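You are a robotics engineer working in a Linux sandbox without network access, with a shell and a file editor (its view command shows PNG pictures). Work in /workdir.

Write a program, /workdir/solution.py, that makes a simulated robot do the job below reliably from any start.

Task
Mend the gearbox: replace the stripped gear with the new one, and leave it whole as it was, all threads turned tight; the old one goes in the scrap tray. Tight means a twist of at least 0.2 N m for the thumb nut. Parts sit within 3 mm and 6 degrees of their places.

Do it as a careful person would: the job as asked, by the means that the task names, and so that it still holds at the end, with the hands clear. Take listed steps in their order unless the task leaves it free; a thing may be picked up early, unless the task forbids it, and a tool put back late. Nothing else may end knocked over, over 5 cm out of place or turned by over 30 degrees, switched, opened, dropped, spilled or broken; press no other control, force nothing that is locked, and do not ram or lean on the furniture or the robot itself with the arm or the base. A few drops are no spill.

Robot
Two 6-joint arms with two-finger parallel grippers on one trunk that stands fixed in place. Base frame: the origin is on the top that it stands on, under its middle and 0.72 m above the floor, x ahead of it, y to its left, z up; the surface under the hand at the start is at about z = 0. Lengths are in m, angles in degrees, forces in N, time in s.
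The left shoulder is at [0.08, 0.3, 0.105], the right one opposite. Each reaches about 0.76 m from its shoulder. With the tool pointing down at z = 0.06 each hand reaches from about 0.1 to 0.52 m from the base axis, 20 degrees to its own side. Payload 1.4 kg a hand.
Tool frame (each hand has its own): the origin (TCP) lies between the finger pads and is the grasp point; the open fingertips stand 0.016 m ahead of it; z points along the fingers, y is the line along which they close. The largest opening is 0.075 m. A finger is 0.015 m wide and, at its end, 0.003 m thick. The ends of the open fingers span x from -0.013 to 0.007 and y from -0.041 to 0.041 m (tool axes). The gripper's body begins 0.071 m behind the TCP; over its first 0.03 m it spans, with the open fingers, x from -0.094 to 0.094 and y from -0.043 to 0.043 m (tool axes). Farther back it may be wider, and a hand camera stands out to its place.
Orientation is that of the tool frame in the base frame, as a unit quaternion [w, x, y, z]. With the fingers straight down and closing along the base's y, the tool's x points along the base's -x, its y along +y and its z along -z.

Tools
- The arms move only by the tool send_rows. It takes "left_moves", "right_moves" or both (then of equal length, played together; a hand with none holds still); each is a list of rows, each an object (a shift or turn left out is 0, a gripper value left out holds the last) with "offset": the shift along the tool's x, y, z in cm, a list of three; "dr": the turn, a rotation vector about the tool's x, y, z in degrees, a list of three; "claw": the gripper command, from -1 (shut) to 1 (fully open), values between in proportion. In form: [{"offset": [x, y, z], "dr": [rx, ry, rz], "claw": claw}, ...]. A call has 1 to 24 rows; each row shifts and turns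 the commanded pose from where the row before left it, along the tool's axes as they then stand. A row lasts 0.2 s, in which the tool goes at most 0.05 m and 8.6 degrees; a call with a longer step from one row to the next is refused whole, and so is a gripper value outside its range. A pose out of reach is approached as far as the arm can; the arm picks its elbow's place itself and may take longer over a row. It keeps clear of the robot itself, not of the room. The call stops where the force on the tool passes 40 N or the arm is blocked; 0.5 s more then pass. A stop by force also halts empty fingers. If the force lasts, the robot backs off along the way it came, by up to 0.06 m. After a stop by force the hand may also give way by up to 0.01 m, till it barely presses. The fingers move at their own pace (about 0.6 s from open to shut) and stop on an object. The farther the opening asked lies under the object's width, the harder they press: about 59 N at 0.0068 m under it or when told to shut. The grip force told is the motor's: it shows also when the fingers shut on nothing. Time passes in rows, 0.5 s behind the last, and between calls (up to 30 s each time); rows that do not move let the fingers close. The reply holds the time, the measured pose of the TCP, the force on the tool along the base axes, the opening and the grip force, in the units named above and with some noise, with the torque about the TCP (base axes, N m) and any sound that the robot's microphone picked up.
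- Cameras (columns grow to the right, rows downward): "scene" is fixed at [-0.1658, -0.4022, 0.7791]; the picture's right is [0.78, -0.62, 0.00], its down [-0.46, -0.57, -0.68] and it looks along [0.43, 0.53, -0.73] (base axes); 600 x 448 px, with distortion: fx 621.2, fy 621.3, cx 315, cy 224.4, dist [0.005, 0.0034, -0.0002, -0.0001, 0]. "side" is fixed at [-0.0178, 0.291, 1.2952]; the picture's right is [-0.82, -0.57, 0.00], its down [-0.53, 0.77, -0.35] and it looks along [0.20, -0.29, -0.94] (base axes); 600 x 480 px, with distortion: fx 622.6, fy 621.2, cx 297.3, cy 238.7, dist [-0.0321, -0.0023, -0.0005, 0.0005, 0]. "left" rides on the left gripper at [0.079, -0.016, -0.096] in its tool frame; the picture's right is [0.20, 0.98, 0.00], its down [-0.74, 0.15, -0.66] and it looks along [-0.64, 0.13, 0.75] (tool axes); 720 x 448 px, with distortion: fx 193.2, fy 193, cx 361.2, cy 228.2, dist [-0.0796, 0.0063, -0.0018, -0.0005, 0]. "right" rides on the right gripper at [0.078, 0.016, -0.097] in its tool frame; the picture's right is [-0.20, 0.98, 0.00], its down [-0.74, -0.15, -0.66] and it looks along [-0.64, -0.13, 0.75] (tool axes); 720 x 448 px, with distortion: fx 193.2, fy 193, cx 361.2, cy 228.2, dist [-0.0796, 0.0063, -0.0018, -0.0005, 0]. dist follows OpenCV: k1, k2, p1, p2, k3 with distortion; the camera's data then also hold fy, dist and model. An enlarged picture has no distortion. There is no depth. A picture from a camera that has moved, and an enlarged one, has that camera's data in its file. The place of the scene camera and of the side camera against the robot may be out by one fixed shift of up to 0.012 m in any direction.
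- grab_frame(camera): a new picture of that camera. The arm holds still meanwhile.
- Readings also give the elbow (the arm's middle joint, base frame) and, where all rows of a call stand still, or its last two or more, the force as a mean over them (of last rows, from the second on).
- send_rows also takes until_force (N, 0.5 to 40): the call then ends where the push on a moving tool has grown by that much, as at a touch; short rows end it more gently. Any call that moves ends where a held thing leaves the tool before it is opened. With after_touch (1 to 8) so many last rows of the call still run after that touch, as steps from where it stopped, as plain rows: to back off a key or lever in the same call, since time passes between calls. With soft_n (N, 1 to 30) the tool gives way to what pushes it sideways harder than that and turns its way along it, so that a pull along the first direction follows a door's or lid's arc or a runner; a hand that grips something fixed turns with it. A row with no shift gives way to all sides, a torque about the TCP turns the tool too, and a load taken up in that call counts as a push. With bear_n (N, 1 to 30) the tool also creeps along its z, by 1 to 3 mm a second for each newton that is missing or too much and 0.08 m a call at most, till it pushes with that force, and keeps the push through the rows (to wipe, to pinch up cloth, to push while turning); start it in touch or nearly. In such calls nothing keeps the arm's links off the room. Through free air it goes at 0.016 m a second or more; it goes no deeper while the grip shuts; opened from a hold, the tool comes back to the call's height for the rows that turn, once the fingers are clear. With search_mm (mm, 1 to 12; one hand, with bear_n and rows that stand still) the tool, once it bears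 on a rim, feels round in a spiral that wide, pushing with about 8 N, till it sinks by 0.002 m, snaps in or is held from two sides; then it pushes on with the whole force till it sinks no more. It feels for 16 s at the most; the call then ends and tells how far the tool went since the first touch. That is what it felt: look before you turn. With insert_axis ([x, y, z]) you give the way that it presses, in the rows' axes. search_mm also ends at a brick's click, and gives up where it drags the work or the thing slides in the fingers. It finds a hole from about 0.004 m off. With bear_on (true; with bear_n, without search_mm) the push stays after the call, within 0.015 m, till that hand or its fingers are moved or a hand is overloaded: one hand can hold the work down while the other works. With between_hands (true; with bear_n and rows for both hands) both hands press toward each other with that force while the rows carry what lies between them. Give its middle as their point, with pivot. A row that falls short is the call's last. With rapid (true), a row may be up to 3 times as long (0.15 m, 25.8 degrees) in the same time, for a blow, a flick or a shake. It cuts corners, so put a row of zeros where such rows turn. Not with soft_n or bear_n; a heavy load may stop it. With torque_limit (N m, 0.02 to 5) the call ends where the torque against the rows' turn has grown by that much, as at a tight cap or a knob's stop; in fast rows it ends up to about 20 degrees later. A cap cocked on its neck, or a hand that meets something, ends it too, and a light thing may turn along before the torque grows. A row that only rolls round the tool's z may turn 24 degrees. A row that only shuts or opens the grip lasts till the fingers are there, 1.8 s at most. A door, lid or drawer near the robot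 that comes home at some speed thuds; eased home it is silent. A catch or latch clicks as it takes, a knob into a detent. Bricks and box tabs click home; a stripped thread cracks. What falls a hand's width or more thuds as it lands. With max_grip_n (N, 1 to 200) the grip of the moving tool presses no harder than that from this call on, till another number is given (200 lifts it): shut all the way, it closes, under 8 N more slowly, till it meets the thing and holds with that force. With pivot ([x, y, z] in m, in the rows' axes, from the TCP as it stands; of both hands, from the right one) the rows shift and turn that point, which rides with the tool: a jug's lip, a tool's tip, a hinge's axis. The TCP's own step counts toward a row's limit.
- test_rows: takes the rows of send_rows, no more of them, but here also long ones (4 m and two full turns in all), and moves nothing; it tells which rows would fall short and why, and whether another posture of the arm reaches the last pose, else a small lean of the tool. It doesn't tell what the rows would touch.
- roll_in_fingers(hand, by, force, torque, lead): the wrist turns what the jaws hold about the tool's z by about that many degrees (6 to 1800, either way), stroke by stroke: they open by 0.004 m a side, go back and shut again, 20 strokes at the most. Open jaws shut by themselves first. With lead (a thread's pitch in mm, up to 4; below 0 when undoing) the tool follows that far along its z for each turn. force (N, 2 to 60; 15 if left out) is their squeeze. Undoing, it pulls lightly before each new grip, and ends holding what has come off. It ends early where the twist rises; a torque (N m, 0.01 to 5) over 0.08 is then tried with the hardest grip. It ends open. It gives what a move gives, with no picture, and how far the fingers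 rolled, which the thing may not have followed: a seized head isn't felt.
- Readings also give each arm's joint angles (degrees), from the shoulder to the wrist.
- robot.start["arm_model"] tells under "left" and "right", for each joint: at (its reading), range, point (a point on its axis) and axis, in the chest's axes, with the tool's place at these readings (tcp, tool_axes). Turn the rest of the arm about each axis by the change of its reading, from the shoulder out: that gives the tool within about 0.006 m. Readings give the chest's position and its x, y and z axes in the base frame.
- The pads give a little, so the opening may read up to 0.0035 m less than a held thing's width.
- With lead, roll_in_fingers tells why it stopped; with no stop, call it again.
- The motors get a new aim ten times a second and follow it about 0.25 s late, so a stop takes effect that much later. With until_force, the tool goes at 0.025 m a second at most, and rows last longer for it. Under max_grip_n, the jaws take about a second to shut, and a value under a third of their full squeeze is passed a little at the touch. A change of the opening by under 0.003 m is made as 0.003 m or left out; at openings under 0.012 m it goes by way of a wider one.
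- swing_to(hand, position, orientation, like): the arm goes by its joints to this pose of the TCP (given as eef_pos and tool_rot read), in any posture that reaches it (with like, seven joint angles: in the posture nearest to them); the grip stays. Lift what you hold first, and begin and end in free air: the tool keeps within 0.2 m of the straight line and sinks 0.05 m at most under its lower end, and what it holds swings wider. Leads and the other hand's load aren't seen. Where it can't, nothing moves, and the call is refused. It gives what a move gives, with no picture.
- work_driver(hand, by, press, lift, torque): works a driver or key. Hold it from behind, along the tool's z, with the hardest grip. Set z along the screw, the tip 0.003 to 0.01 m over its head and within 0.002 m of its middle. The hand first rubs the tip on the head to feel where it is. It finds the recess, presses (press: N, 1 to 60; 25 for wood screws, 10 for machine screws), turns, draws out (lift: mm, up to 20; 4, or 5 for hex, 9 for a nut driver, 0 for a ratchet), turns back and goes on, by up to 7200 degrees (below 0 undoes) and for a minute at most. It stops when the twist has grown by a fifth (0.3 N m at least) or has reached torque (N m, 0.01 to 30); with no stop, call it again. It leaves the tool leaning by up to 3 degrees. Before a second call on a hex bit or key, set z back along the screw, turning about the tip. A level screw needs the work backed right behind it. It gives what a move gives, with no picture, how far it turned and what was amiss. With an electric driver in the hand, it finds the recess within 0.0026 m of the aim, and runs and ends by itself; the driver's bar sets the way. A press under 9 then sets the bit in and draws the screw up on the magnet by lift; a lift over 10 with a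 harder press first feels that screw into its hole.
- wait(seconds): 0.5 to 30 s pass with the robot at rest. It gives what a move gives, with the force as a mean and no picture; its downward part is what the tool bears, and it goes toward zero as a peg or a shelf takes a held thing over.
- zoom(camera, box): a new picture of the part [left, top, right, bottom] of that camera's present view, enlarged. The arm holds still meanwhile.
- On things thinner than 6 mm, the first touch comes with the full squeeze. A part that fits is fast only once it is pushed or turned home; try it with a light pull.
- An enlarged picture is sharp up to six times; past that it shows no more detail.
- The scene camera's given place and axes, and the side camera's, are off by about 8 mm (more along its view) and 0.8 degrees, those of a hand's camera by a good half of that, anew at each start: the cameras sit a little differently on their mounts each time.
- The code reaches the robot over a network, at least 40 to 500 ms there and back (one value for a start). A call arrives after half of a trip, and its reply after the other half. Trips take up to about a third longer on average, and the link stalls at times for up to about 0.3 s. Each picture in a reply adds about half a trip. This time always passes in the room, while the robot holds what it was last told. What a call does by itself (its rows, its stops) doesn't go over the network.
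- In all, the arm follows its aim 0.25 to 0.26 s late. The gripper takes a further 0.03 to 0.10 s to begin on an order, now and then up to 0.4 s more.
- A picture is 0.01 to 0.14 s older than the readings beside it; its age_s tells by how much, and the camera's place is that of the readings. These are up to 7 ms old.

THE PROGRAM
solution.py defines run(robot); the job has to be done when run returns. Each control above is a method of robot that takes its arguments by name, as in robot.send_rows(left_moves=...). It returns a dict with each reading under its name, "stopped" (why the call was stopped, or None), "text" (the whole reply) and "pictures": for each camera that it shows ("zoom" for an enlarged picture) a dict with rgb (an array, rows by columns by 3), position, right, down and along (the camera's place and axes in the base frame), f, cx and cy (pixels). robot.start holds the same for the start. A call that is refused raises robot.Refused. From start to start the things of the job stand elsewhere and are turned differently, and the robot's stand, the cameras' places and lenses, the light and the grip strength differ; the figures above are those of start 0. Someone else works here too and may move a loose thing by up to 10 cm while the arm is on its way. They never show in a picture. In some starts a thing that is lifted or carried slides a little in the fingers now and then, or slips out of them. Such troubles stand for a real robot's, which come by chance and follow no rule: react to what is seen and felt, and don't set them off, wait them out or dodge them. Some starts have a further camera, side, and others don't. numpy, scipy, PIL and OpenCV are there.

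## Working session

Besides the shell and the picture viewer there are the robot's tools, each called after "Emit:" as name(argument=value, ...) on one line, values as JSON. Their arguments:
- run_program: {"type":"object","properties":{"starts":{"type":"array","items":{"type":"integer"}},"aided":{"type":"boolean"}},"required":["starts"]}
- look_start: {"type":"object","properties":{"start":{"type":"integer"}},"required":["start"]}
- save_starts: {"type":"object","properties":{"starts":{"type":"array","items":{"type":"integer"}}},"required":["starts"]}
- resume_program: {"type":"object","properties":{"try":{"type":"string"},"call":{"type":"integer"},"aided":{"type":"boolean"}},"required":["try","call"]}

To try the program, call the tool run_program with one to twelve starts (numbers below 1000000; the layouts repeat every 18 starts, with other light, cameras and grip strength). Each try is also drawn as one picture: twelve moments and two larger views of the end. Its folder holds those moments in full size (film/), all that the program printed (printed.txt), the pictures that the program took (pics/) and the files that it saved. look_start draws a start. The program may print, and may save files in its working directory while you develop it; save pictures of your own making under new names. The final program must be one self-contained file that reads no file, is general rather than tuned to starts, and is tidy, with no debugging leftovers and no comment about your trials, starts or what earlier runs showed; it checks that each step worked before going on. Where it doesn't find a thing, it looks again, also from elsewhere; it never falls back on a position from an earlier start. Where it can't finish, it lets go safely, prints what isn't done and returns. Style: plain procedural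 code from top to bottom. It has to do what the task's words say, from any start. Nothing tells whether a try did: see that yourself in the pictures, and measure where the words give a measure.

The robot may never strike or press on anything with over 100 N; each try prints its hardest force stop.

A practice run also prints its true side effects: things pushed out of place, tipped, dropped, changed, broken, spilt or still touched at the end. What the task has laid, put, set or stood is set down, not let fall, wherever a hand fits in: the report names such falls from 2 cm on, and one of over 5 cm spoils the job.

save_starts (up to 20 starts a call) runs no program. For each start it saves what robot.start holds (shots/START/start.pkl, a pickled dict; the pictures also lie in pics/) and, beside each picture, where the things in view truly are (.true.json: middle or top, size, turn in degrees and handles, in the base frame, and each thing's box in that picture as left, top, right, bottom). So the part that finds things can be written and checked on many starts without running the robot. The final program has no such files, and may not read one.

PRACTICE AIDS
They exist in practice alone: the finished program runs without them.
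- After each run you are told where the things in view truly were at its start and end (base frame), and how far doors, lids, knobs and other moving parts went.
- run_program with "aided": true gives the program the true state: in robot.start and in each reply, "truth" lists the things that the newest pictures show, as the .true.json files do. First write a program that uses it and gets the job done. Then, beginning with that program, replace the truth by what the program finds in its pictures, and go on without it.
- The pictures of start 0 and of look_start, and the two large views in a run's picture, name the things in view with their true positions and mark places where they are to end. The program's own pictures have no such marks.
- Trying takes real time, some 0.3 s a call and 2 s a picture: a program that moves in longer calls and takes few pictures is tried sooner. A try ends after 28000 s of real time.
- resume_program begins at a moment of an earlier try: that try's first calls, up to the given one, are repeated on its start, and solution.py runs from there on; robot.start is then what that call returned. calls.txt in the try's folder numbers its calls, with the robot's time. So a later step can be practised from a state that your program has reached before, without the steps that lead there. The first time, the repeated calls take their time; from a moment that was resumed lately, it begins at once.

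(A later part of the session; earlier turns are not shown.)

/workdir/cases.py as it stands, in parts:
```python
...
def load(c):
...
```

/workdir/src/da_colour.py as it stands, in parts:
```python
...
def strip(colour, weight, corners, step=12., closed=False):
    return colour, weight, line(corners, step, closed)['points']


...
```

```bash
cd /workdir && cat > t22.py <<'EOF'
import sys,glob,pickle,re,numpy as np
for d in sorted(glob.glob('/workdir/runs/%s*'%sys.argv[1])):
    log=pickle.load(open(d+'/log.pkl','rb')); R={e['n']:e for e in log if 'reply' in e}
    lines=open(d+'/trace.txt').read().split('\n'); name=None; out=[]
    for l in lines:
        if '=====' in l:
            if out: print(d[-3:],name[11:16],' '.join(out[-11:]))
            name=l.split('===== ')[1]; out=[]; y0=None
        m=re.match(r'\[(\d+) \d+s\] turned ([\d.]+) (\S+) (\S+) (\w+) \[(?:np.float64\()?([-\d.e]*)',l)
        if m and m.group(6):
            n=int(m.group(1)); s='%d'%(100*float(m.group(6)))
            if n+1 in R and R[n+1]['call']=='zoom':
                T=R[n+1]['reply']['truth']; b=[t for t in T if t['name']=='gearbox base']; h='left' if 'left_moves' in R[n]['args'] else 'right'; p=np.array(R[n]['reply'][h+'_eef_pos'])
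                nut=min([t for t in T if t['name']=='thumb nut'],key=lambda t:np.linalg.norm(t['centre']-p),default=None)
                if b and nut:
                    y=nut['yaw']-b[0]['yaw']
                    if y0 is None: y0,b0=y,b[0]['yaw']
                    s+='@%d'%(-((y-y0+180)%360-180))+('b%d'%(b[0]['yaw']-b0) if b[0]['yaw']!=b0 else '')
            out.append(s)
EOF
python3 t22.py 043; python3 t22.py 036
```

```text
230 motor 11 8@0 12@3 11@6 12@9 20@11 24@13b-1 23@15b-2 21@16b-4 36 36@24b-10
230 spool 6 0 7 15 13@0 19@2 37@5 31@8 28@10 35@13 44@14b-1
231 motor -3 3 1 19 10@0 20@3 25@6 32@8 41@10 35@13 36@16
231 spool 0 1 6 13 7@0 9@2 26 35@17 37@20 39@21 49@22
232 motor -3 6 12 15@0 19@3 19@6 24@9 36@11 31@14 40@16 48@19
232 spool 3 12 9@0 13@3 16@5 15@8 30@11 34@12 31@15 68 58@28
233 motor 0 0 0 3 26 27@0 27@2 27@5 27@7 41@9 53@11
233 spool 0 2 3 -1 2 3 10 34 35@0 40@3 43@6
234 motor 21 48@0 33@2
234 spool 1 7 13 22@0 16@3 19@6 24@8 29@11 34@14 37@16 45@18
235 motor 3 3 20 20@0 13@1 20@4 25@6 30@9 35@11 38@14 53@16
235 spool 1 0 1 -1 1 7 18 27@0 24@3 39@5 43@8
236 motor 0 -4 0 3 6 21 27@0 36@3 30@5 39@8 46@10
236 spool 4 3 4 7 19 24@0 25@3 27@5 34@8 37@9b-1 40@11b-2
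237 motor 6 12 23@0 13@3 17@6 21@8 21 46@21 27@21 24@21 61@22
237 spool 3 -1 3 -3 5 24 33@0 32@3 34@5 34@8 55@10
t88 motor 0 0 3 6 4 13 25@0 23@2 40@5 36@7 51@10
t88 spool 0 -3 0 -3 -4 -5 0 9 34 35@0 53@2
t90 motor 3 2 1 -1 1 7 15 15 24@0 37@3 51@5
t90 spool 7@40 10@43 13 7@60 9@63 19 36@79 32@81 32@84 41@86 46@89
t91 motor 1 3 1 4 21 18@0 19@3 27@5 27@8 38@10 39@12
t91 spool 3 18 9@0 21@3 18@5 24@8 26@10 27@13 34@15 39@18 48@20
t92 motor 0 7 -3 1 7 7 24 26@0 36@2 35@5 46@8
t92 spool 6 6 20 19@0 27@2 27@4 25@5 21@6 37@9 38@11 51@13
t93 motor 0 -2 -4 2 6 11 19@0 26@3 21@4 42@7 43@10
t93 spool 0 0 3 21 17@0 16@3 21@5 26@8 30@10 38@13 41@15
```

```bash
cd /workdir && f() { awk -F'[][ ]' -v a=$2 -v b=$3 '$2>=a && $2<=b' runs/043_start$1/trace.txt | grep -v -e '  fit' -e CHECKP | sed -e 's/\(\.[0-9][0-9]\)[0-9]\{3,\}/\1/g' -e 's/np.float64//' -e 's/ [0-9]*s\]/]/' -e 's/  */ /g' | cut -c1-120; }; f 232 1008 1075; echo; f 236 815 830; echo; grep -e rise -e turned runs/043_start232/trace.txt | awk -F'[][ ]' '$2>=700 && $2<=890' | awk '{if ($3=="rise") printf "R%.1f ",$8; else printf "%d ",$4}'
```

```text
[1015] lower 1.82 [-0.63 -0.72 6.96 0.14 -0.29 -0.03] [-0.1 0.2 4.7]
[1021] lower 1.23 [-0.89 -0.27 7.01 0.23 -0.2 -0.1 ] [ 1.6 -1.7 6.3]
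[1029] lower 1.56 [-0.91 -0.49 6.87 -0. 0.14 -0.22] [ 2.1 -0.3 5.6]
[1033] lower 2.78 [-1.38 0.11 7.12 0.01 -0.09 -0.13] [ 2.8 -0.7 4.6]
[1034] draw motor 0.011 [-5.62 -1.45 11.63 -0.25 1.07 -0.27] [ -2.7 2.3 -10.4]
[1035] draw motor 0.011 [-5.37 0.48 15.35 -0.06 1.04 -0.22] [ -2.9 1.1 -11.6]
[1036] draw motor 0.011 [-4.3 1.35 18.92 0.16 0.85 -0.27] [ -2.3 1. -11.8]
[1037] draw motor 0.011 [-3.99 2.05 21.07 0.25 0.81 -0.21] [ -4.2 2. -12.3]
[1038] CAUGHT motor [-3.96 3.14 0. ]
[1040] draw motor 0.011 [-8.13 3.29 9.64 0.45 2.45 0.08] [ -3. 2. -10.3]
[1041] draw motor 0.011 [-7.74 3.25 12.32 0.49 2.43 0.02] [ -2.2 1.1 -10.1]
[1042] draw motor 0.011 [-7.95 3.29 13.59 0.42 2.64 0.03] [ -3.4 1.5 -10.2]
[1043] CAUGHT motor [-3.9 4.06 0. ]
[1045] draw motor 0.011 [-5.39 1.59 11.58 0.01 1.66 -0.2 ] [ 1.6 -0.6 -3. ]
[1046] draw motor 0.011 [-7.06 1.03 18.52 -0.16 2.03 -0.17] [-0.6 0. -3.6]
[1047] draw motor 0.011 [-5.48 1.15 26.13 -0.1 1.77 -0.25] [ 0.2 0.1 -5.2]
[1048] draw motor 0.011 [-2.31 1.38 34.43 -0.23 1.14 -0.12] [ 1.9 -0.4 -2.5]
[1049] draw motor 0.011 [-2.13 2.25 43.11 -0.13 0.96 -0.07] [ 0.7 -1.2 -2. ]
[1050] travel 9.64 [231.03 126.27 161.11]
[1053] line up motor [ 9.3 1.55 48.12 0.47 0.77 -0.03]
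[1055] line up motor [-0.25 -0.56 42.06 0.11 0.05 -0.06]
[1056] lower 32.06 [-1.86 0.52 31.56 -0.12 0.21 -0.01] [ 0.5 -1.2 -0.2]
[1057] lower 21.56 [-0.72 0.95 22.34 -0.07 0. -0.02] [-0.3 -1. -0.8]
[1058] lower 12.34 [-0.52 0.88 13.37 -0.16 -0.1 -0. ] [-1.2 -1.7 -2.3]
[1059] lower 3.37 [-2.01 -0.02 5.89 -0.12 0.1 -0.1 ] [1.7 0.1 2.7]
[1060] lower -3.0 [-1.57 -0.98 5.42 -0.19 0.05 -0.28] [ 1.8 -0.1 8.7]
[1061] bear 6.0 [-2.5 0.55 4.76 0.23 0.39 -0.07] [-1. 0. 2.5]
[1062] lower -3.0 [-0.99 -0.76 5.6 0.45 -0.63 -0.12] [ 2.8 -0.4 6.1]
[1068] lower 0.76 [-0.56 -0.22 6.41 0.15 0.03 -0.15] [ 2.3 -0.9 5.4]

[815] turned 14.0 0.60 0.1 False [(0.03)]
[816] turned 14.0 0.80 0.12 False [(0.04)]
[817] turned 14.0 1.10 0.14 False [(0.07)]
[818] turned 14.0 1.89 0.26 False [(0.19)]
[819] turned 3.0 2.00 0.31 False [(0.24)]
[821] turned 3.0 2.47 0.32 False [(0.25)]
[823] turned 3.0 2.64 0.35 False [(0.27)]
[825] turned 3.0 2.54 0.41 False [(0.33)]
[827] turned 3.0 3.10 0.44 False [(0.37)]
[829] turned 3.0 2.97 0.47 False [(0.39)]

14 14 14 14 14 14 3 3 3 3 3 3 3 3 R-0.2 R4.5 243 R3.7 243 R3.2 243 R2.4 243 R1.5 243 R1.1 191 14 14 14 R0.5 14 14 14 14 14 14 14 14 14 14 14 14 14 14 14 14 14 R-0.4 14 14 14 14 14 14 14 14 14 14 14 14 14 14 14 14 14 R-0.9 14 14 14 14 14 14 14 14 14 14 14 14 14 14 14 14 14 R-1.5 14 14 14 14 
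```

```bash
cd /workdir && cat > t23.py <<'EOF'
import sys,glob,re
for d in sorted(sum((glob.glob('/workdir/runs/%s*'%a) for a in sys.argv[1:]),[])):
    L=[l for l in open(d+'/trace.txt') if '=====' in l]; n=[int(l[1:].split()[0]) for l in L]+[int(open(d+'/trace.txt').read().strip().split('\n')[-1][1:].split()[0])]
    print(d[-3:],'%3d |'%n[0],' '.join('%s%3d'%(l.split('===== ')[1].replace('nut by the ','N')[:3],b-a) for l,a,b in zip(L,n,n[1:])))
EOF
python3 t23.py 043 036; for d in runs/043* runs/036_start{88,90,91,92,93}; do echo -n "${d: -3} "; awk '/===== motor box/{p=1} /===== spool box/{p=0} p' $d/trace.txt | sed 's/\[ */[/g' | awk '$3=="lower"{if ($7+0<12) printf "%.1f ",$7} $3=="bear"{printf "b%.1f ",$7} $3=="draw"{printf "^"} /snap/{printf "SNAP "}' | cut -c1-200; echo; done
```

```text
t86  47 | spo 26 mot  6
t87  56 | spo 24 mot 21 col 25 Nmo 94 Nsp105 cov 23 spa 89
t88  47 | spo 26 mot 23 col 23 Nmo 94 Nsp 97 cov 25 spa 22 blu 24 str 29 new 35 blu 34 spa 42 cov 41 Nmo122 Nsp126 col 30 mot 34 spo 45
t89  46 | spo 25 mot 28 col 30 Nmo 96 Nsp 93 cov 25 spa194
t90  46 | spo 25 mot 27 col 27 Nmo 96 Nsp108 cov 26 spa 24 blu 28 str 34 new 31 blu 40 spa 34 cov 30 Nmo143 Nsp196 col 32 mot 33 spo 48
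t91  45 | spo 24 mot 22 col 24 Nmo 93 Nsp 97 cov 23 spa 23 blu 23 str 30 new 30 blu 30 spa 27 cov 31 Nmo128 Nsp167 col 36 mot 33 spo 43
t92  45 | spo 22 mot 24 col 25 Nmo 99 Nsp 94 cov 27 spa 23 blu 24 str 29 new 33 blu 31 spa 27 cov 30 Nmo136 Nsp178 col 27 mot 43 spo 42
t93  46 | spo 27 mot 25 col 28 Nmo 95 Nsp 95 cov 24 spa 22 blu 29 str 30 new 46 blu 36 spa 28 cov 32 Nmo136 Nsp137 col 30 mot 38 spo 46
230  54 | spo 25 mot 26 col 23 Nmo161 Nsp 98 cov 25 spa 22 blu 28 str 54 new 35 blu 30 spa 28 cov 34 Nmo222 Nsp135 col 28 mot 39 spo 45
231  56 | spo 26 mot 25 col 23 Nmo 94 Nsp 94 cov 25 spa 22 blu 24 str 27 new 38 blu 34 spa 26 cov 30 Nmo158 Nsp141 col 32 mot 35 spo 43
232  57 | spo 25 mot 25 col 25 Nmo 95 Nsp113 cov 27 spa 22 blu 24 str 31 new 42 blu 42 spa 31 cov 37 Nmo130 Nsp203 col 36 mot132 spo 44
233  56 | spo 25 mot 23 col 25 Nmo136 Nsp 99 cov 24 spa 24 blu 26 str 27 new 37 blu 30 spa 27 cov 33 Nmo172 Nsp135 col 30 mot 34 spo 73
234  54 | spo 29 mot 28 col 28 Nmo107 Nsp 94 cov 31 spa 24 blu 28 str 34 new 32 blu 41 spa 34 cov 31 Nmo140 Nsp154 col 29 mot 50 spo 42
235  57 | spo 24 mot 24 col 24 Nmo194 Nsp100 cov 23 spa 22 blu 24 str 27 new 32 blu 30 spa 54 cov 29 Nmo270 Nsp122 col 29 mot 37 spo 40
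236  57 | spo 23 mot 26 col 26 Nmo 97 Nsp 97 cov 28 spa 27 blu 25 str 30 new 33 blu 30 spa 26 cov 31 Nmo138 Nsp141 col 33 mot 35 spo 47
237  54 | spo 27 mot 27 col 28 Nmo 95 Nsp 95 cov 24 spa 23 blu 28 str 31 new 37 blu 34 spa 31 cov 33 Nmo147 Nsp135 col 32 mot 42 spo 45
230 8.4 1.2 1.2 b-0.5 b-1.2 b-2.1 SNAP b-3.7 b-0.1 

231 10.2 5.4 b1.3 1.2 b0.6 b0.1 b-0.2 SNAP b-1.4 b0.0 

232 11.8 7.2 6.8 7.0 6.9 7.0 7.0 6.9 7.1 ^^^^^^^^^^^^5.9 5.4 b4.8 5.6 6.4 6.4 1.0 0.7 b0.1 b-0.3 b-1.0 b-1.5 SNAP b-3.6 b-0.1 

233 5.8 1.0 b0.5 b0.1 b-0.4 SNAP b-1.7 b-0.4 

234 8.0 7.3 2.9 1.0 b-0.1 b-0.7 b-1.1 SNAP b-2.6 b-0.6 

235 5.9 0.9 b0.9 b0.5 b-0.0 SNAP b-1.1 b0.1 

236 8.4 0.7 0.7 b0.4 b-0.0 b-0.5 SNAP b-1.6 b0.3 

237 8.9 1.3 1.1 b-0.1 b-0.7 b-1.2 SNAP b-2.7 b0.2 

t88 11.7 4.3 1.3 b0.4 b-0.1 b-0.6 SNAP b-1.8 b0.3 

t90 6.6 1.0 b-0.0 b-0.4 b-0.9 b-1.4 SNAP b-2.8 b-0.1 

t91 11.0 0.9 0.8 b0.3 b0.1 b-0.2 SNAP b-1.1 b-0.0 

t92 11.3 6.3 5.2 5.0 b0.8 1.0 b0.1 b0.0 b-0.4 b-0.7 SNAP b-1.8 b0.1 

t93 9.7 1.1 0.9 b-0.4 b-0.9 b-1.6 b-2.2 SNAP b-3.6 b0.0 
```

```bash
cd /workdir; ls; cat build.sh; wc -l src/*.py
```

```text
X3.pkl
__pycache__
an.py
an2.py
build.sh
bundle.py
bundle2.py
bundleE.pkl
cases.py
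dev
dr.py
draw.py
ed.py
ex.py
exp_base.py
fing.pkl
fing.py
jumps.py
kin.py
kp.py
lay.py
lows.py
model0.py
model_p.json
model_t.txt
mont.py
old
phase.py
pics
plansim.py
plot.py
probe2.pkl
probe3.pkl
rs.sh
runs
rz.py
shots
show.py
slips.py
solution.py
src
st.sh
start0
sv.py
t1.py
t10.py
t11.py
t12.py
t13.py
t14.py
t15.py
t16.py
t17.py
t18.py
t19.py
t2.py
t20.py
t21.py
t22.py
t23.py
t3.py
t4.py
t5.py
t6.py
t7.py
t8.py
t9.py
tab.py
tr.sh
tt.py
v
vis.py
#!/bin/bash
# build.sh [dev files...]
cd /workdir; cat src/*.py "$@" > solution.py; python3 -m py_compile solution.py
   132 src/a_geom.py
   102 src/b_shapes.py
   133 src/c_parts.py
   149 src/d_vision.py
   103 src/da_colour.py
   478 src/e_arm.py
   251 src/f_plan.py
   154 src/fa_find.py
   209 src/fb_lost.py
   237 src/g_work.py
    70 src/ga_stand.py
   197 src/h_fit.py
   144 src/j_main.py
  2359 total
```

```bash
cd /workdir; cat src/h_fit.py
```

```text
# ---------------------------------------------------------------- fitting a part into the gearbox

def line_up(world, arm, spin, height):
    """Holds the part squarely over its seat. The cover hides the gearbox, which is first seen from beside it."""
    cover = arm['holds'] == 'cover'
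    if cover:
        T = over_seat(world, arm, spin, height + .006)
        aside = box_pose(world)[:3, 1] * np.sign(box_pose(world)[:2, 1] @ (arm['point'][0, :2] - T[:2, 3]))
        travel(world, arm, shift(*.04 * aside) @ T)
        check_box(world, arm)
    travel(world, arm, over_seat(world, arm, spin, height + .003))
    check_hand(world, arm)
    for attempt in range(6):
        look_at_box(world, arm, widen=False) if cover else check_box(world, arm)
        miss = untwist(shift(yaw=-spin) @ off_seat(world, arm))
        say('line up', arm['holds'], miss * UNIT)
        if np.linalg.norm(miss[:2]) < .0008 and np.linalg.norm(miss[3:]) < (.5 if cover else 1.2) * DEG or attempt == 5:
            return
        settle(world, arm, over_seat(world, arm, spin, height))


def bear_down(world, arm, spins, force, tremor=0.):
    """Pushes the held part down where it is, while turning it through these spins."""
    sync(world, arm)
    height = off_seat(world, arm)[2, 3]
    route = pushing(arm, [over_seat(world, arm, spin, height) for spin in spins], force)
    if tremor:
        route = route + quiver(tremor, len(route) - 1)
    play(world, arm, route, lead=not tremor)
    say('bear', np.max(force), untwist(off_seat(world, arm)) * UNIT, arm['force'])


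def lower_to(world, arm, spin, end):
    """Lowers the held part step by step; gives the height over its seat at which it stopped."""
    for _ in range(12):
        aim = max(end, off_seat(world, arm)[2, 3] - .01)
        glide(world, arm, over_seat(world, arm, spin, aim), pace=.02)
        height = off_seat(world, arm)[2, 3]
        say('lower', aim * 1000, untwist(shift(yaw=-spin) @ off_seat(world, arm)) * UNIT, arm['force'])
        if aim == end or height - aim > .004:
            break
    return height


def feel_for_mesh(world, arm, spin, swing):
    """Lifts the part off what it rests on, sets it down turned by swing and turns it back under a light push."""
    height = off_seat(world, arm)[2, 3]
    glide(world, arm, over_seat(world, arm, spin, height + .003), over_seat(world, arm, spin + swing, height + .003),
          over_seat(world, arm, spin + swing, height - .004), pace=.025)
    bear_down(world, arm, spin + swing * np.linspace(1, 0, 10), 4., .3 * DEG)


def aim_anew(world, arm, spin):
    """Lifts the part just off what it rests on, and centres it there."""
    height = off_seat(world, arm)[2, 3] + .005
    glide(world, arm, over_seat(world, arm, spin, height), pace=.03)
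    for _ in range(3):
        settle(world, arm, over_seat(world, arm, spin, height), DEG, 10)
        check_box(world, arm)
        if np.linalg.norm(off_seat(world, arm)[:2, 3]) < .001:
            return


def slide_on(world, arm, spin, end=0.):
    """Brings the held part over its pin or into its hole, and down to the height end."""
    name = arm['holds']
    entry = KINDS[name]['entry'] - KINDS[name]['seat'][2, 3]
    near = end + (.004 if name in SNAPPING else .002)
    for _ in range(4):
        line_up(world, arm, spin, entry + .005)
        height = lower_to(world, arm, spin, end - .003)
        turned, shaken = spin, False
        for swing, nudge in np.array([(8, 0), (-16, 1.5), (23, -1.5), (-11, 0), (15, 3), (-8, -3), (12, 0)]) * DEG:
            if height < near or height > entry - .002:
                break
            shaken = name == 'cover' or height < near + .0022 and not shaken
            if shaken:
                bear_down(world, arm, [turned] * 10, 6., .5 * DEG)
            elif name != 'motor' or height > .0078:
                feel_for_mesh(world, arm, spin, swing)
            if name == 'motor' and not shaken and off_seat(world, arm)[2, 3] > near:
                turned = spin + nudge
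                aim_anew(world, arm, turned)
            height = lower_to(world, arm, turned, end - .003)
        if height < near:
            return turned
        draw_off(world, arm)
    raise Setback('the %s does not go on' % name)


def press_home(world, arm, spin):
    """Pushes ever harder till the part snaps in; tells whether that was heard."""
    world['heard'], force = '', 2
    while force < 30 and 'snap' not in world['heard']:
        bear_down(world, arm, [spin] * 6, np.linspace(force, force + 4, 6))
        force += 4
    bear_down(world, arm, [spin] * 4, np.linspace(force, 2, 4))
    return 'snap' in world['heard']


def let_go(world, arm, rise=0.):
    name = arm['holds']
    world['parts'][name].update(where='box', rise=rise)
    arm['holds'] = None
    glide(world, arm, tool_pose(arm), pace=.05)
    set_jaws(world, arm, KINDS[name]['width'] + .012)


def check_seat(world, arm, name):
    """Draws the open fingers off the part, and marks it as home if it is seen down on its seat."""
    part, kind = world['parts'][name], KINDS[name]
    set_jaws(world, arm, kind['width'] + .016)
    go(world, arm, raised(aim_of(arm), kind['height'] - kind['tip'] + .014), pace=.06)
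    box_may_have_moved(world, .001)
    if not look_at_seat(world, arm, name):
        lose(world, name, 'the %s is not seen on its seat')
    if part['rise'] < .0018:
        part.update(placed='box', rise=0.)


def screw_down(world, arm, name):
    """Runs the nut down its thread in long strokes, then tightens it in short ones that feel the twist."""
    part = world['parts'][name]
    low, high = stroke_of(world, arm, name)
    say('stroke', low / DEG, high / DEG)
    idle, twists, yaw = [.07], [], low
    for _ in range(60 + int(50 / (high - low))):
        if yaw - low < 16 * DEG:
            regrip_nut(world, arm, name, high)
            yaw, box_yaw = high, world['state'][26]
        free = 2 * np.pi * (part['rise'] - .0006) / PITCH
        snug = bool(twists) and max(twists[-2:]) > .1
        step = min(yaw - low, max(free, 3 * DEG if snug else 14 * DEG))
        sink = PITCH * step / (2 * np.pi)
        stopped = False
        if step > 15 * DEG:
            swing_round(world, arm, name, yaw, yaw - DEG, force=3.)
            stopped = swing_round(world, arm, name, yaw - DEG, yaw - step, -sink, 3., torque_limit=.3)
            idle += [] if stopped else [arm['torque'][2]]
        else:
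            swing_round(world, arm, name, yaw, yaw - step, -sink, 3.)
            twists.append(arm['torque'][2] - np.median(idle))
        say('turned', step / DEG, (tool_yaw(arm) - yaw + step) / DEG, arm['torque'][2], stopped, twists[-1:])
        part['rise'] -= sink
        yaw = low if stopped else yaw - step
        if snug and step < 4 * DEG:
            box_may_have_moved(world, .002)
            dragged = not look_at_box(world, arm) or abs(wrap(world['state'][26] - box_yaw)) > 2.5 * DEG
            if np.mean(twists[-2:]) > (.26 if dragged else .38) or len(twists) > 7 and np.median(twists[-8:]) > .28:
                glide(world, arm, tool_pose(arm))
                return
            if dragged:
                break
    raise Setback('the %s is not tight' % name)


def put_in_box(world, arm):
    name = arm['holds']
    if name in NUTS:
        start = over_nut(world, name, stroke_of(world, arm, name)[1])
        slide_on(world, arm, yaw_of(inv(seat_pose(world, name)) @ start @ world['parts'][name]['in hand']), THREAD)
        let_go(world, arm, THREAD - .0005)
        screw_down(world, arm, name)
        return check_seat(world, arm, name)
    spin = yaw_of(inv(seat_pose(world, name)) @ plan_put(world, arm, seat_pose(world, name)))
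    if name == 'blue gear':
        spin -= wrap(spin + world['parts'][name]['spin'], 12 * DEG)
    spin = slide_on(world, arm, spin)
    if name in SNAPPING:
        if not press_home(world, arm, spin):
            check_box(world, arm)
            check_hand(world, arm)
            if off_seat(world, arm)[2, 3] > .001:
                raise Setback('the %s does not snap in' % name)
    else:
        bear_down(world, arm, [spin] * 8, 5., .3 * DEG)
    world['parts'][name]['spin'] += spin - wrap(spin, 90 * DEG) * (name == 'motor')
    let_go(world, arm)
    check_seat(world, arm, name)


def read_shaft(world, arm):
    """Sets the spool's turn to that of the output shaft's flats."""
    part = world['parts']['spool']
    take_turn(world, arm)
    away = seat_pose(world, 'spool')[:2, 3] - arm['point'][0, :2]
    for swivel in (0, .6, -.6):
        T = pointing_down(*seat_pose(world, 'spool')[:2, 3], over_box(world), np.arctan2(away[1], away[0]) + swivel)
        travel(world, arm, T, .06)
        check_box(world, arm)
        flats = shaft_turn(world, arm)
        say('shaft', flats, part['spin'])
        if flats is not None:
            part['spin'] += wrap(flats - part['spin'], 60 * DEG)
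            return
```

```bash
cd /workdir; cat src/g_work.py src/ga_stand.py src/j_main.py
```

```text
# ---------------------------------------------------------------- taking a part and setting it down

PITCH = .001
THREAD = .006


def lose(world, name, trouble):
    world['parts'][name].update(T=part_pose(world, name), where='lost')
    raise Setback(trouble % name)


def sight(world, arm, name):
    part = world['parts'][name]
    if part['where'] == 'box':
        check_box(world, arm)
    elif not is_screened(world, arm, name, waist_of(name, part['T']), tool_pose(arm)[None])[0]:
        if not look_at_part(world, arm, name):
            lose(world, name, 'the %s is not where it was')


def over_box(world):
    """The tool height at which the fingers pass over all that is on the gearbox."""
    return skin_of(box_shape(world))[:, 2].max() + .03


def clear_of(name, T, tool):
    """How far the tool has to rise for its fingers to be well over the part at T."""
    return heights_of(name, T)[1] - lowest_of_hand(tool, KINDS[name]['width']) + .016


def reach_for(world, arm, name, grasp, width):
    """Brings the open fingers round the part."""
    planned = part_pose(world, name)

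    def target(height):
        T = part_pose(world, name)
        return raised(T if name == 'cover' else shift(*waist_of(name, T) - waist_of(name, planned)) @ planned, height) @ grasp

    above = clear_of(name, planned, target(0))
    take_turn(world, arm)
    travel(world, arm, target(above), width + .018, over_box(world) * (world['parts'][name]['where'] == 'box'), halt=True)
    for height, tolerance in ((above, .003), (0, .0015)):
        if height == 0:
            go(world, arm, target(0), pace=.05)
        for _ in range(4):
            sight(world, arm, name)
            miss = np.linalg.norm(target(height)[:3, 3] - tool_pose(arm)[:3, 3])
            say('reach', name, height, untwist(inv(target(height)) @ tool_pose(arm)) * UNIT)
            if miss > tolerance:
                go(world, arm, target(height), pace=.08 if height else .05)
            if miss < 2 * tolerance:
                break
        if miss > 2 * tolerance + .002:
            arm['barred'].append(target(0))
            raise Setback('the %s hand does not get to the %s' % (arm['hand'], name))


def grip(world, arm, name, width):
    """Shuts the fingers on the part where it is this wide."""
    set_jaws(world, arm, 0)
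    if abs(arm['opening'] + .001 - width) > .0014 + .001 * is_tipped(part_pose(world, name)):
        say('grip', arm['opening'])
        set_jaws(world, arm, width + .016)
        lose(world, name, 'the fingers have not closed on the %s')


def now_held(world, arm, name):
    part = world['parts'][name]
    part.update({'in hand': inv(tool_pose(arm)) @ part_pose(world, name)}, where='hand', placed=None)
    arm['holds'] = name


def check_hand(world, arm):
    if not look_in_hand(world, arm):
        raise Setback('the %s is not seen in the fingers' % arm['holds'])


def swing_round(world, arm, name, start, end, climb=0., force=0., step=7 * DEG, **options):
    """Turns the tool about the nut's axis."""
    sync(world, arm)
    shares = np.linspace(0, 1, 2 + int(abs(end - start) / step))
    goals = [raised(over_nut(world, name, start + (end - start) * share), climb * share) for share in shares]
    q = inverse(arm, goals, margin=DEG / 2)[0]
    return play(world, arm, commands_for(arm, q + giving(arm, q, force)), **options)


def tool_yaw(arm):
    away = tool_pose(arm)[:2, 3] - arm['point'][0, :2]
    bearing = np.arctan2(away[1], away[0])
    return bearing + wrap(yaw_of(tool_pose(arm) @ inv(pointing_down(0, 0, 0))) - bearing)


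def reach_for_nut(world, arm, name, yaw):
    reach_for(world, arm, name, inv(part_pose(world, name)) @ over_nut(world, name, yaw), KINDS[name]['width'])


def regrip_nut(world, arm, name, yaw):
    """Opens, swings round to yaw and takes the nut anew."""
    set_jaws(world, arm, .038)
    swing_round(world, arm, name, tool_yaw(arm), yaw, step=21 * DEG, rapid=True)
    box_may_have_moved(world, .001)
    if not look_at_seat(world, arm, name):
        check_box(world, arm)
    say('regrip', untwist(inv(over_nut(world, name, yaw)) @ tool_pose(arm)) * UNIT)
    if np.linalg.norm(over_nut(world, name, yaw)[:3, 3] - tool_pose(arm)[:3, 3]) > .0015:
        go(world, arm, over_nut(world, name, yaw), pace=.05)
    grip(world, arm, name, KINDS[name]['width'])


def unscrew(world, arm, name):
    """Turns the nut up its thread, and ends holding it free."""
    part = world['parts'][name]
    low, high = stroke_of(world, arm, name)
    say('stroke', low / DEG, high / DEG)
    reach_for_nut(world, arm, name, low)
    climb = PITCH * (high - low) / (2 * np.pi)
    for _ in range(int(2 * THREAD / climb)):
        regrip_nut(world, arm, name, low)
        swing_round(world, arm, name, low, high, climb)
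        part['rise'] = min(THREAD, part['rise'] + climb)
        if part['rise'] > THREAD - .001:
            before = tool_pose(arm)
            now_held(world, arm, name)
            glide(world, arm, raised(aim_of(arm), .005), pace=.03)
            say('pull', (tool_pose(arm)[2, 3] - before[2, 3]) * 1000, arm['force'])
            if tool_pose(arm)[2, 3] - before[2, 3] > .003:
                return
            part['where'], arm['holds'] = 'box', None
            glide(world, arm, over_nut(world, name, high), pace=.03)
    raise Setback('the %s does not come off' % name)


def over_seat(world, arm, spin, height):
    """The tool pose that holds the part this high over its seat, turned by spin."""
    name = arm['holds']
    return seat_pose(world, name) @ shift(z=height, yaw=spin) @ inv(world['parts'][name]['in hand'])


def off_seat(world, arm):
    """The held part's pose against its seat."""
    name = arm['holds']
    return inv(seat_pose(world, name)) @ tool_pose(arm) @ world['parts'][name]['in hand']


def draw_off(world, arm):
    """Draws the held part up and clear of the gearbox; where it catches, it is let down a little and shifted."""
    name = arm['holds']
    clear = KINDS[name]['entry'] - KINDS[name]['seat'][2, 3] + .006
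    spin, aside, pull = yaw_of(off_seat(world, arm)), np.zeros(3), .011
    for _ in range(24):
        height = off_seat(world, arm)[2, 3]
        if height > clear - .002:
            return
        glide(world, arm, shift(*aside) @ over_seat(world, arm, spin, min(height + pull, clear + .004)), pace=.03)
        reached = off_seat(world, arm)[2, 3]
        say('draw', name, pull, untwist(shift(yaw=-spin) @ off_seat(world, arm)) * UNIT, arm['force'])
        if reached > height + .0025:
            pull = .011
        elif reached < .003 and name in SNAPPING:
            pull = min(pull + .004, .03)
        else:
            box_may_have_moved(world, .001)
            look_at_box(world, arm, widen=name != 'cover')
            miss = seat_pose(world, name)[:3, :2] @ off_seat(world, arm)[:2, 3]
            aside = .5 * aside - .001 * miss / np.linalg.norm(miss)
            say('CAUGHT', name, miss * 1000)
            glide(world, arm, shift(*aside) @ over_seat(world, arm, spin, max(0, reached - .006)), pace=.03)
    raise Setback('the %s does not come off' % name)


def take(world, arm, name, grasp, width=None):
    """Grips the part and lifts it clear."""
    part, width = world['parts'][name], width or KINDS[name]['width']
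    from_box = part['where'] == 'box'
    if from_box and name in NUTS:
        unscrew(world, arm, name)
    else:
        reach_for(world, arm, name, grasp, width)
        grip(world, arm, name, width)
        now_held(world, arm, name)
    if from_box:
        draw_off(world, arm)
        box_may_have_moved(world, .001)
    else:
        glide(world, arm, raised(tool_pose(arm), .022), pace=.04)
    check_hand(world, arm)
    if from_box and name == 'spool':
        part['spin'] += yaw_of(inv(seat_pose(world, name)) @ tool_pose(arm) @ part['in hand'])


def carry_to(world, arm, goal, height):
    travel(world, arm, raised(goal, height) @ inv(world['parts'][arm['holds']]['in hand']))


def set_down(world, arm, goal):
    """Lowers the held part at goal until it rests, and lets go of it."""
    name = arm['holds']
    part = world['parts'][name]
    carry_to(world, arm, goal, .018)
    look_in_hand(world, arm)
    T = goal @ inv(part['in hand'])
    go(world, arm, raised(T, .008), pace=.05)
    for depth in (.003, .007, .011, .015):
        glide(world, arm, raised(T, -depth), pace=.025)
        say('down', depth, (tool_pose(arm)[2, 3] - T[2, 3]) * 1000, arm['force'])
        if tool_pose(arm)[2, 3] - (T[2, 3] - depth) > .0035:
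            break
    if tool_pose(arm)[2, 3] > T[2, 3] + .008:
        part['blocked'] += 1
        world['free'] &= np.linalg.norm(GRID - goal[:2, 3], axis=2) > .04
        if part['blocked'] % 3:
            raise Setback('something is under the %s' % name)
    T = tool_pose(arm)
    rests = T @ part['in hand']
    part.update(where='table', placed='table', T=rests if is_tipped(goal) else upright(rests))
    arm['holds'] = None
    glide(world, arm, T, pace=.05)
    set_jaws(world, arm, arm['opening'] + .019)
    go(world, arm, raised(T, clear_of(name, rests, T) + .002), pace=.08)


def stand_on(world, arm, spot):
    name = arm['holds']
    set_down(world, arm, plan_put(world, arm, spot))
    sight(world, arm, name)


def put_in_tray(world, arm):
    carry_to(world, arm, plan_put(world, arm, world['tray']), .05)
    seen = search(world, [take_view(world, arm)], 'tray', .55)
    if seen and np.linalg.norm(seen[0][:2, 3] - world['tray'][:2, 3]) < .025:
        world['tray'] = seen[0]
        return stand_on(world, arm, raised(world['tray'], .004))
    find_tray(world)
    raise Setback('the tray is not where it was')


# ---------------------------------------------------------------- standing a fallen part up
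# It is taken with the hand leaning one way and put down with the hand leaning the other, which is a quarter turn.

PAD = np.array([.002, 0, .012])


def plan_pick_up(world, name):
    """The arm and the grasp, across the fallen part's axis, with the fingers pointing most toward its foot."""
    kind, T = KINDS[name], part_pose(world, name)
    spins = np.arctan2(T[2, 1], T[2, 0]) + np.arange(0, 360, 15) * DEG
    choices = np.array(list(itertools.product(spins, np.arange(-180, 180, 4) * DEG)))
    poses = T @ np.array([pointing_down(*kind['waist'], spin, pitch) @ shift(*-PAD) for spin, pitch in choices])
    opening, floor = min(.075, kind['girth'] + .018), heights_of(name, T)[0]
    lifts = np.maximum(0, floor + .0015 - lowest_of_hand(poses, opening))
    poses[:, 2, 3] += lifts
    shut, own = hand_shape(kind['girth'] + .001), apply(T, skin_of(kind['body']))
    usable = (np.abs(poses[:, 2, 1]) < np.sin(8 * DEG)) & (lifts < .004) & (poses[:, 2, 2] < -.5)
    usable[usable] = [clearance(tool, shut, own) > 0 for tool in poses[usable]]
    poses, best = poses[usable], (3 * HOPELESS, None, None)
    effort = .5 * np.maximum(0, np.abs(choices[usable, 1]) / DEG - 45) + lifts[usable] / MM
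    for arm in world['arms'].values() if usable.any() else ():
        cost = effort + pose_costs(arm, poses, opening, .03, obstacles(world, [name]), floor)
        cost += 12 * is_screened(world, arm, name, waist_of(name, T), poses)
        best = min(best, (cost.min(), arm, inv(T) @ poses[cost.argmin()]), key=lambda plan: plan[0])
    say('PICK UP', name, best[0], best[2] is not None and tilt_of(inv(best[2])) / DEG)
    return best[1:]


def plan_put_up(world, arm):
    """The pose nearest to upright in which the arm can put the held part on a free place."""
    name = arm['holds']
    held, opening, leans = world['parts'][name]['in hand'], min(.075, arm['opening'] + .019), []
    for pitch in np.arange(-76, 77, 1.5) * DEG:
        T = pointing_down(0, 0, 0, 0, pitch) @ held
        T = shift(*-waist_of(name, T)[:2], -heights_of(name, T)[0]) @ T
        lift, tilt = max(0, .0005 - lowest_of_hand(T @ inv(held), opening)), tilt_of(T) / DEG
        if lift < .003 and (name != 'motor' or tilt < 4 or abs(tilt - 93) < 2):
            leans.append((tilt / 2 + 15 * (tilt > 103) + lift / MM, pitch, raised(T, lift)))
    leans.sort(key=lambda lean: lean[0])
    yaws, points, best = np.arange(0, 360, 10) * DEG, obstacles(world), (3 * HOPELESS, None)
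    for spot_cost, spot in free_spots(world, name, [arm['hand']])[:5]:
        for lean_cost, pitch, T in leans[:2] + leans[3:40:5]:
            if spot_cost + lean_cost < best[0]:
                goals = np.array([spot @ shift(yaw=yaw) @ T for yaw in yaws])
                cost = spot_cost + lean_cost + pose_costs(arm, goals @ inv(held), opening, .03, points)
                if tilt_of(T) > 60 * DEG:
                    again = np.array([pointing_down(*spot[:2, 3], .03, yaw - np.pi * (pitch > 0), .6) for yaw in yaws])
                    cost += np.minimum(20, pose_costs(arm, again, opening, .03, points))
                best = min(best, (cost.min(), goals[cost.argmin()]), key=lambda plan: plan[0])
    if best[1] is None:
        raise Setback('there is no free place for the %s' % name)
    say('PUT UP', name, best[0], tilt_of(best[1]) / DEG, best[1][:3, 3] * 1000)
    return best[1]


def put_up(world, arm):
    """Puts the held part down as upright as it can be; how it then lies remains to be seen."""
    part = world['parts'][arm['holds']]
    set_down(world, arm, plan_put_up(world, arm))
    part['where'] = 'lost'


def stand_up(world, name):
    arm, grasp = plan_pick_up(world, name) if name != 'cover' else (None, None)
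    if arm is None:
        raise NoWay('no hand can get at the fallen %s' % name)
    take(world, arm, name, grasp, KINDS[name]['girth'])
    put_up(world, arm)


# ---------------------------------------------------------------- the job

STRIP = ('spool', 'motor', 'collar') + NUTS + ('cover', 'spacer', 'blue gear')
BUILD = ('new gear', 'blue gear', 'spacer', 'cover') + NUTS + ('collar', 'motor', 'spool')
STEPS = [(name, 'table') for name in STRIP] + [('stripped gear', 'tray')] + [(name, 'box') for name in BUILD]


def has_arrived(world, name, place):
    part = world['parts'][name]
    if place == 'tray':
        inside = np.abs(apply(inv(world['tray']), waist_of(name, part['T']))) < [.05, .03, .04]
        return part['where'] == 'table' and inside.all()
    return part['where'] == part['placed'] == place and not is_tipped(part_pose(world, name))


def park(world, name, onward=None):
    cost, arm, grasp, spot = plan_parking(world, name, onward)
    if cost > 2 * HOPELESS:
        raise NoWay('no hand can take the %s to a free place' % name)
    say('PARK', name, arm['hand'], cost, spot[:2, 3] * 1000, tilt_of(grasp @ inv(pointing_down(0, 0, 0))) / DEG)
    take(world, arm, name, grasp)
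    stand_on(world, arm, spot)


def advance(world, name, place):
    """One move of a part toward its place; where no arm can do it alone, it goes by way of the table."""
    start = part_pose(world, name)
    if tilt_of(start) > 35 * DEG:
        return stand_up(world, name)
    if place == 'table' or is_tipped(start):
        return park(world, name)
    goal = seat_pose(world, name) if place == 'box' else raised(world['tray'], .004)
    cost, arm, grasp = plan_move(world, name, start, goal)
    say('MOVE', name, place, arm and arm['hand'], cost, arm and tilt_of(grasp @ inv(pointing_down(0, 0, 0))) / DEG)
    if cost > HOPELESS or cost > 22 and name not in NUTS and plan_parking(world, name, goal)[0] < cost:
        return park(world, name, goal)
    if name in NUTS and world['parts'][name]['where'] == 'box':
        reach_for_nut(world, arm, name, stroke_of(world, arm, name)[1])
        screw_down(world, arm, name)
        return check_seat(world, arm, name)
    if name == 'spool':
        read_shaft(world, arm)
    take(world, arm, name, grasp)
    put_in_box(world, arm) if place == 'box' else put_in_tray(world, arm)


def back_off(world):
    """Lifts each hand straight up, an empty one with its fingers open."""
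    for arm in world['arms'].values():
        if arm['holds'] and np.linalg.norm(off_seat(world, arm)[:2, 3]) < .008:
            draw_off(world, arm)
        T = tool_pose(arm)
        if T[2, 3] < .16:
            if not arm['holds']:
                set_jaws(world, arm, min(.075, arm['opening'] + .012))
            lost_aim(arm)
            goal = raised(T, min(.05, .16 - T[2, 3]))
            glide(world, arm, shift(.04 * is_barred(arm, goal[None])[0]) @ goal, pace=.05)


def empty_hands(world):
    """Puts whatever a hand holds on a free place of the table."""
    for arm in world['arms'].values():
        name = arm['holds']
        if name:
            part = world['parts'][name]
            part['T'] = tool_pose(arm) @ part['in hand']
            look_in_hand(world, arm)
            goals = [(cost, plan_put(world, arm, T)) for cost, T in free_spots(world, name, [arm['hand']])]
            goals = [(cost + end_costs(world, arm, name, T, [inv(part['in hand'])])[0], T) for cost, T in goals]
            cost, goal = min(goals, key=lambda goal: goal[0], default=(np.inf, None))
            stand_on(world, arm, goal) if cost < 2 * HOPELESS else put_up(world, arm)


def take_stock(world, name):
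    """Forgets what has barred the way, and looks at the table and the part afresh."""
    for arm in world['arms'].values():
        arm['barred'] = []
    map_table(world, tour_of_table(world))
    if world['parts'][name]['where'] == 'table':
        world['parts'][name]['where'] = 'lost'


def bring(world, name, place):
    """Works on one part until it is in its place, taking stock after each setback."""
    trouble = None
    for _ in range(14):
        try:
            if trouble:
                back_off(world)
            if world['gearbox'] == 'lost':
                find_box(world)
            empty_hands(world)
            if isinstance(trouble, NoWay):
                take_stock(world, name)
            if world['parts'][name]['where'] == 'lost':
                find_part(world, name)
            if has_arrived(world, name, place):
                return
            advance(world, name, place)
            trouble = None
        except Setback as setback:
            trouble = setback
            say('SETBACK', setback)
    raise Unfinished(trouble or 'the %s does not stay in its place' % name)


def keep_room_for_cover(world):
    bare = dict(world, parts={name: part for name, part in world['parts'].items() if name not in STRIP[:5]})
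    world['kept for cover'] = plan_parking(bare, 'cover')[3]


def withdraw(world):
    """Leaves both hands empty, open and clear of the work."""
    for action in (back_off, empty_hands):
        try:
            action(world)
        except (Setback, Unfinished) as trouble:
            print('While letting go:', trouble)
    for arm in world['arms'].values():
        try:
            travel(world, arm, rest_pose(arm), None if arm['holds'] else .075, .17)
        except Setback as trouble:
            print('While withdrawing:', trouble)


def run(robot):
    world = new_world(robot)
    steps = list(STEPS)
    try:
        survey(world)
        if world['parts']['new gear']['where'] == 'lost':
            find_part(world, 'new gear')
        keep_room_for_cover(world)
        while steps:
            bring(world, *steps[0])
            if steps.pop(0)[0] == 'cover':
                world['kept for cover'] = None
        print('The gearbox is mended, and the stripped gear lies in the scrap tray.')
    except (Setback, Unfinished, robot.Refused) as trouble:
        print('Stopped: %s. Not done: %s.' % (trouble, ', '.join('%s to the %s' % step for step in steps)))
    withdraw(world)
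```

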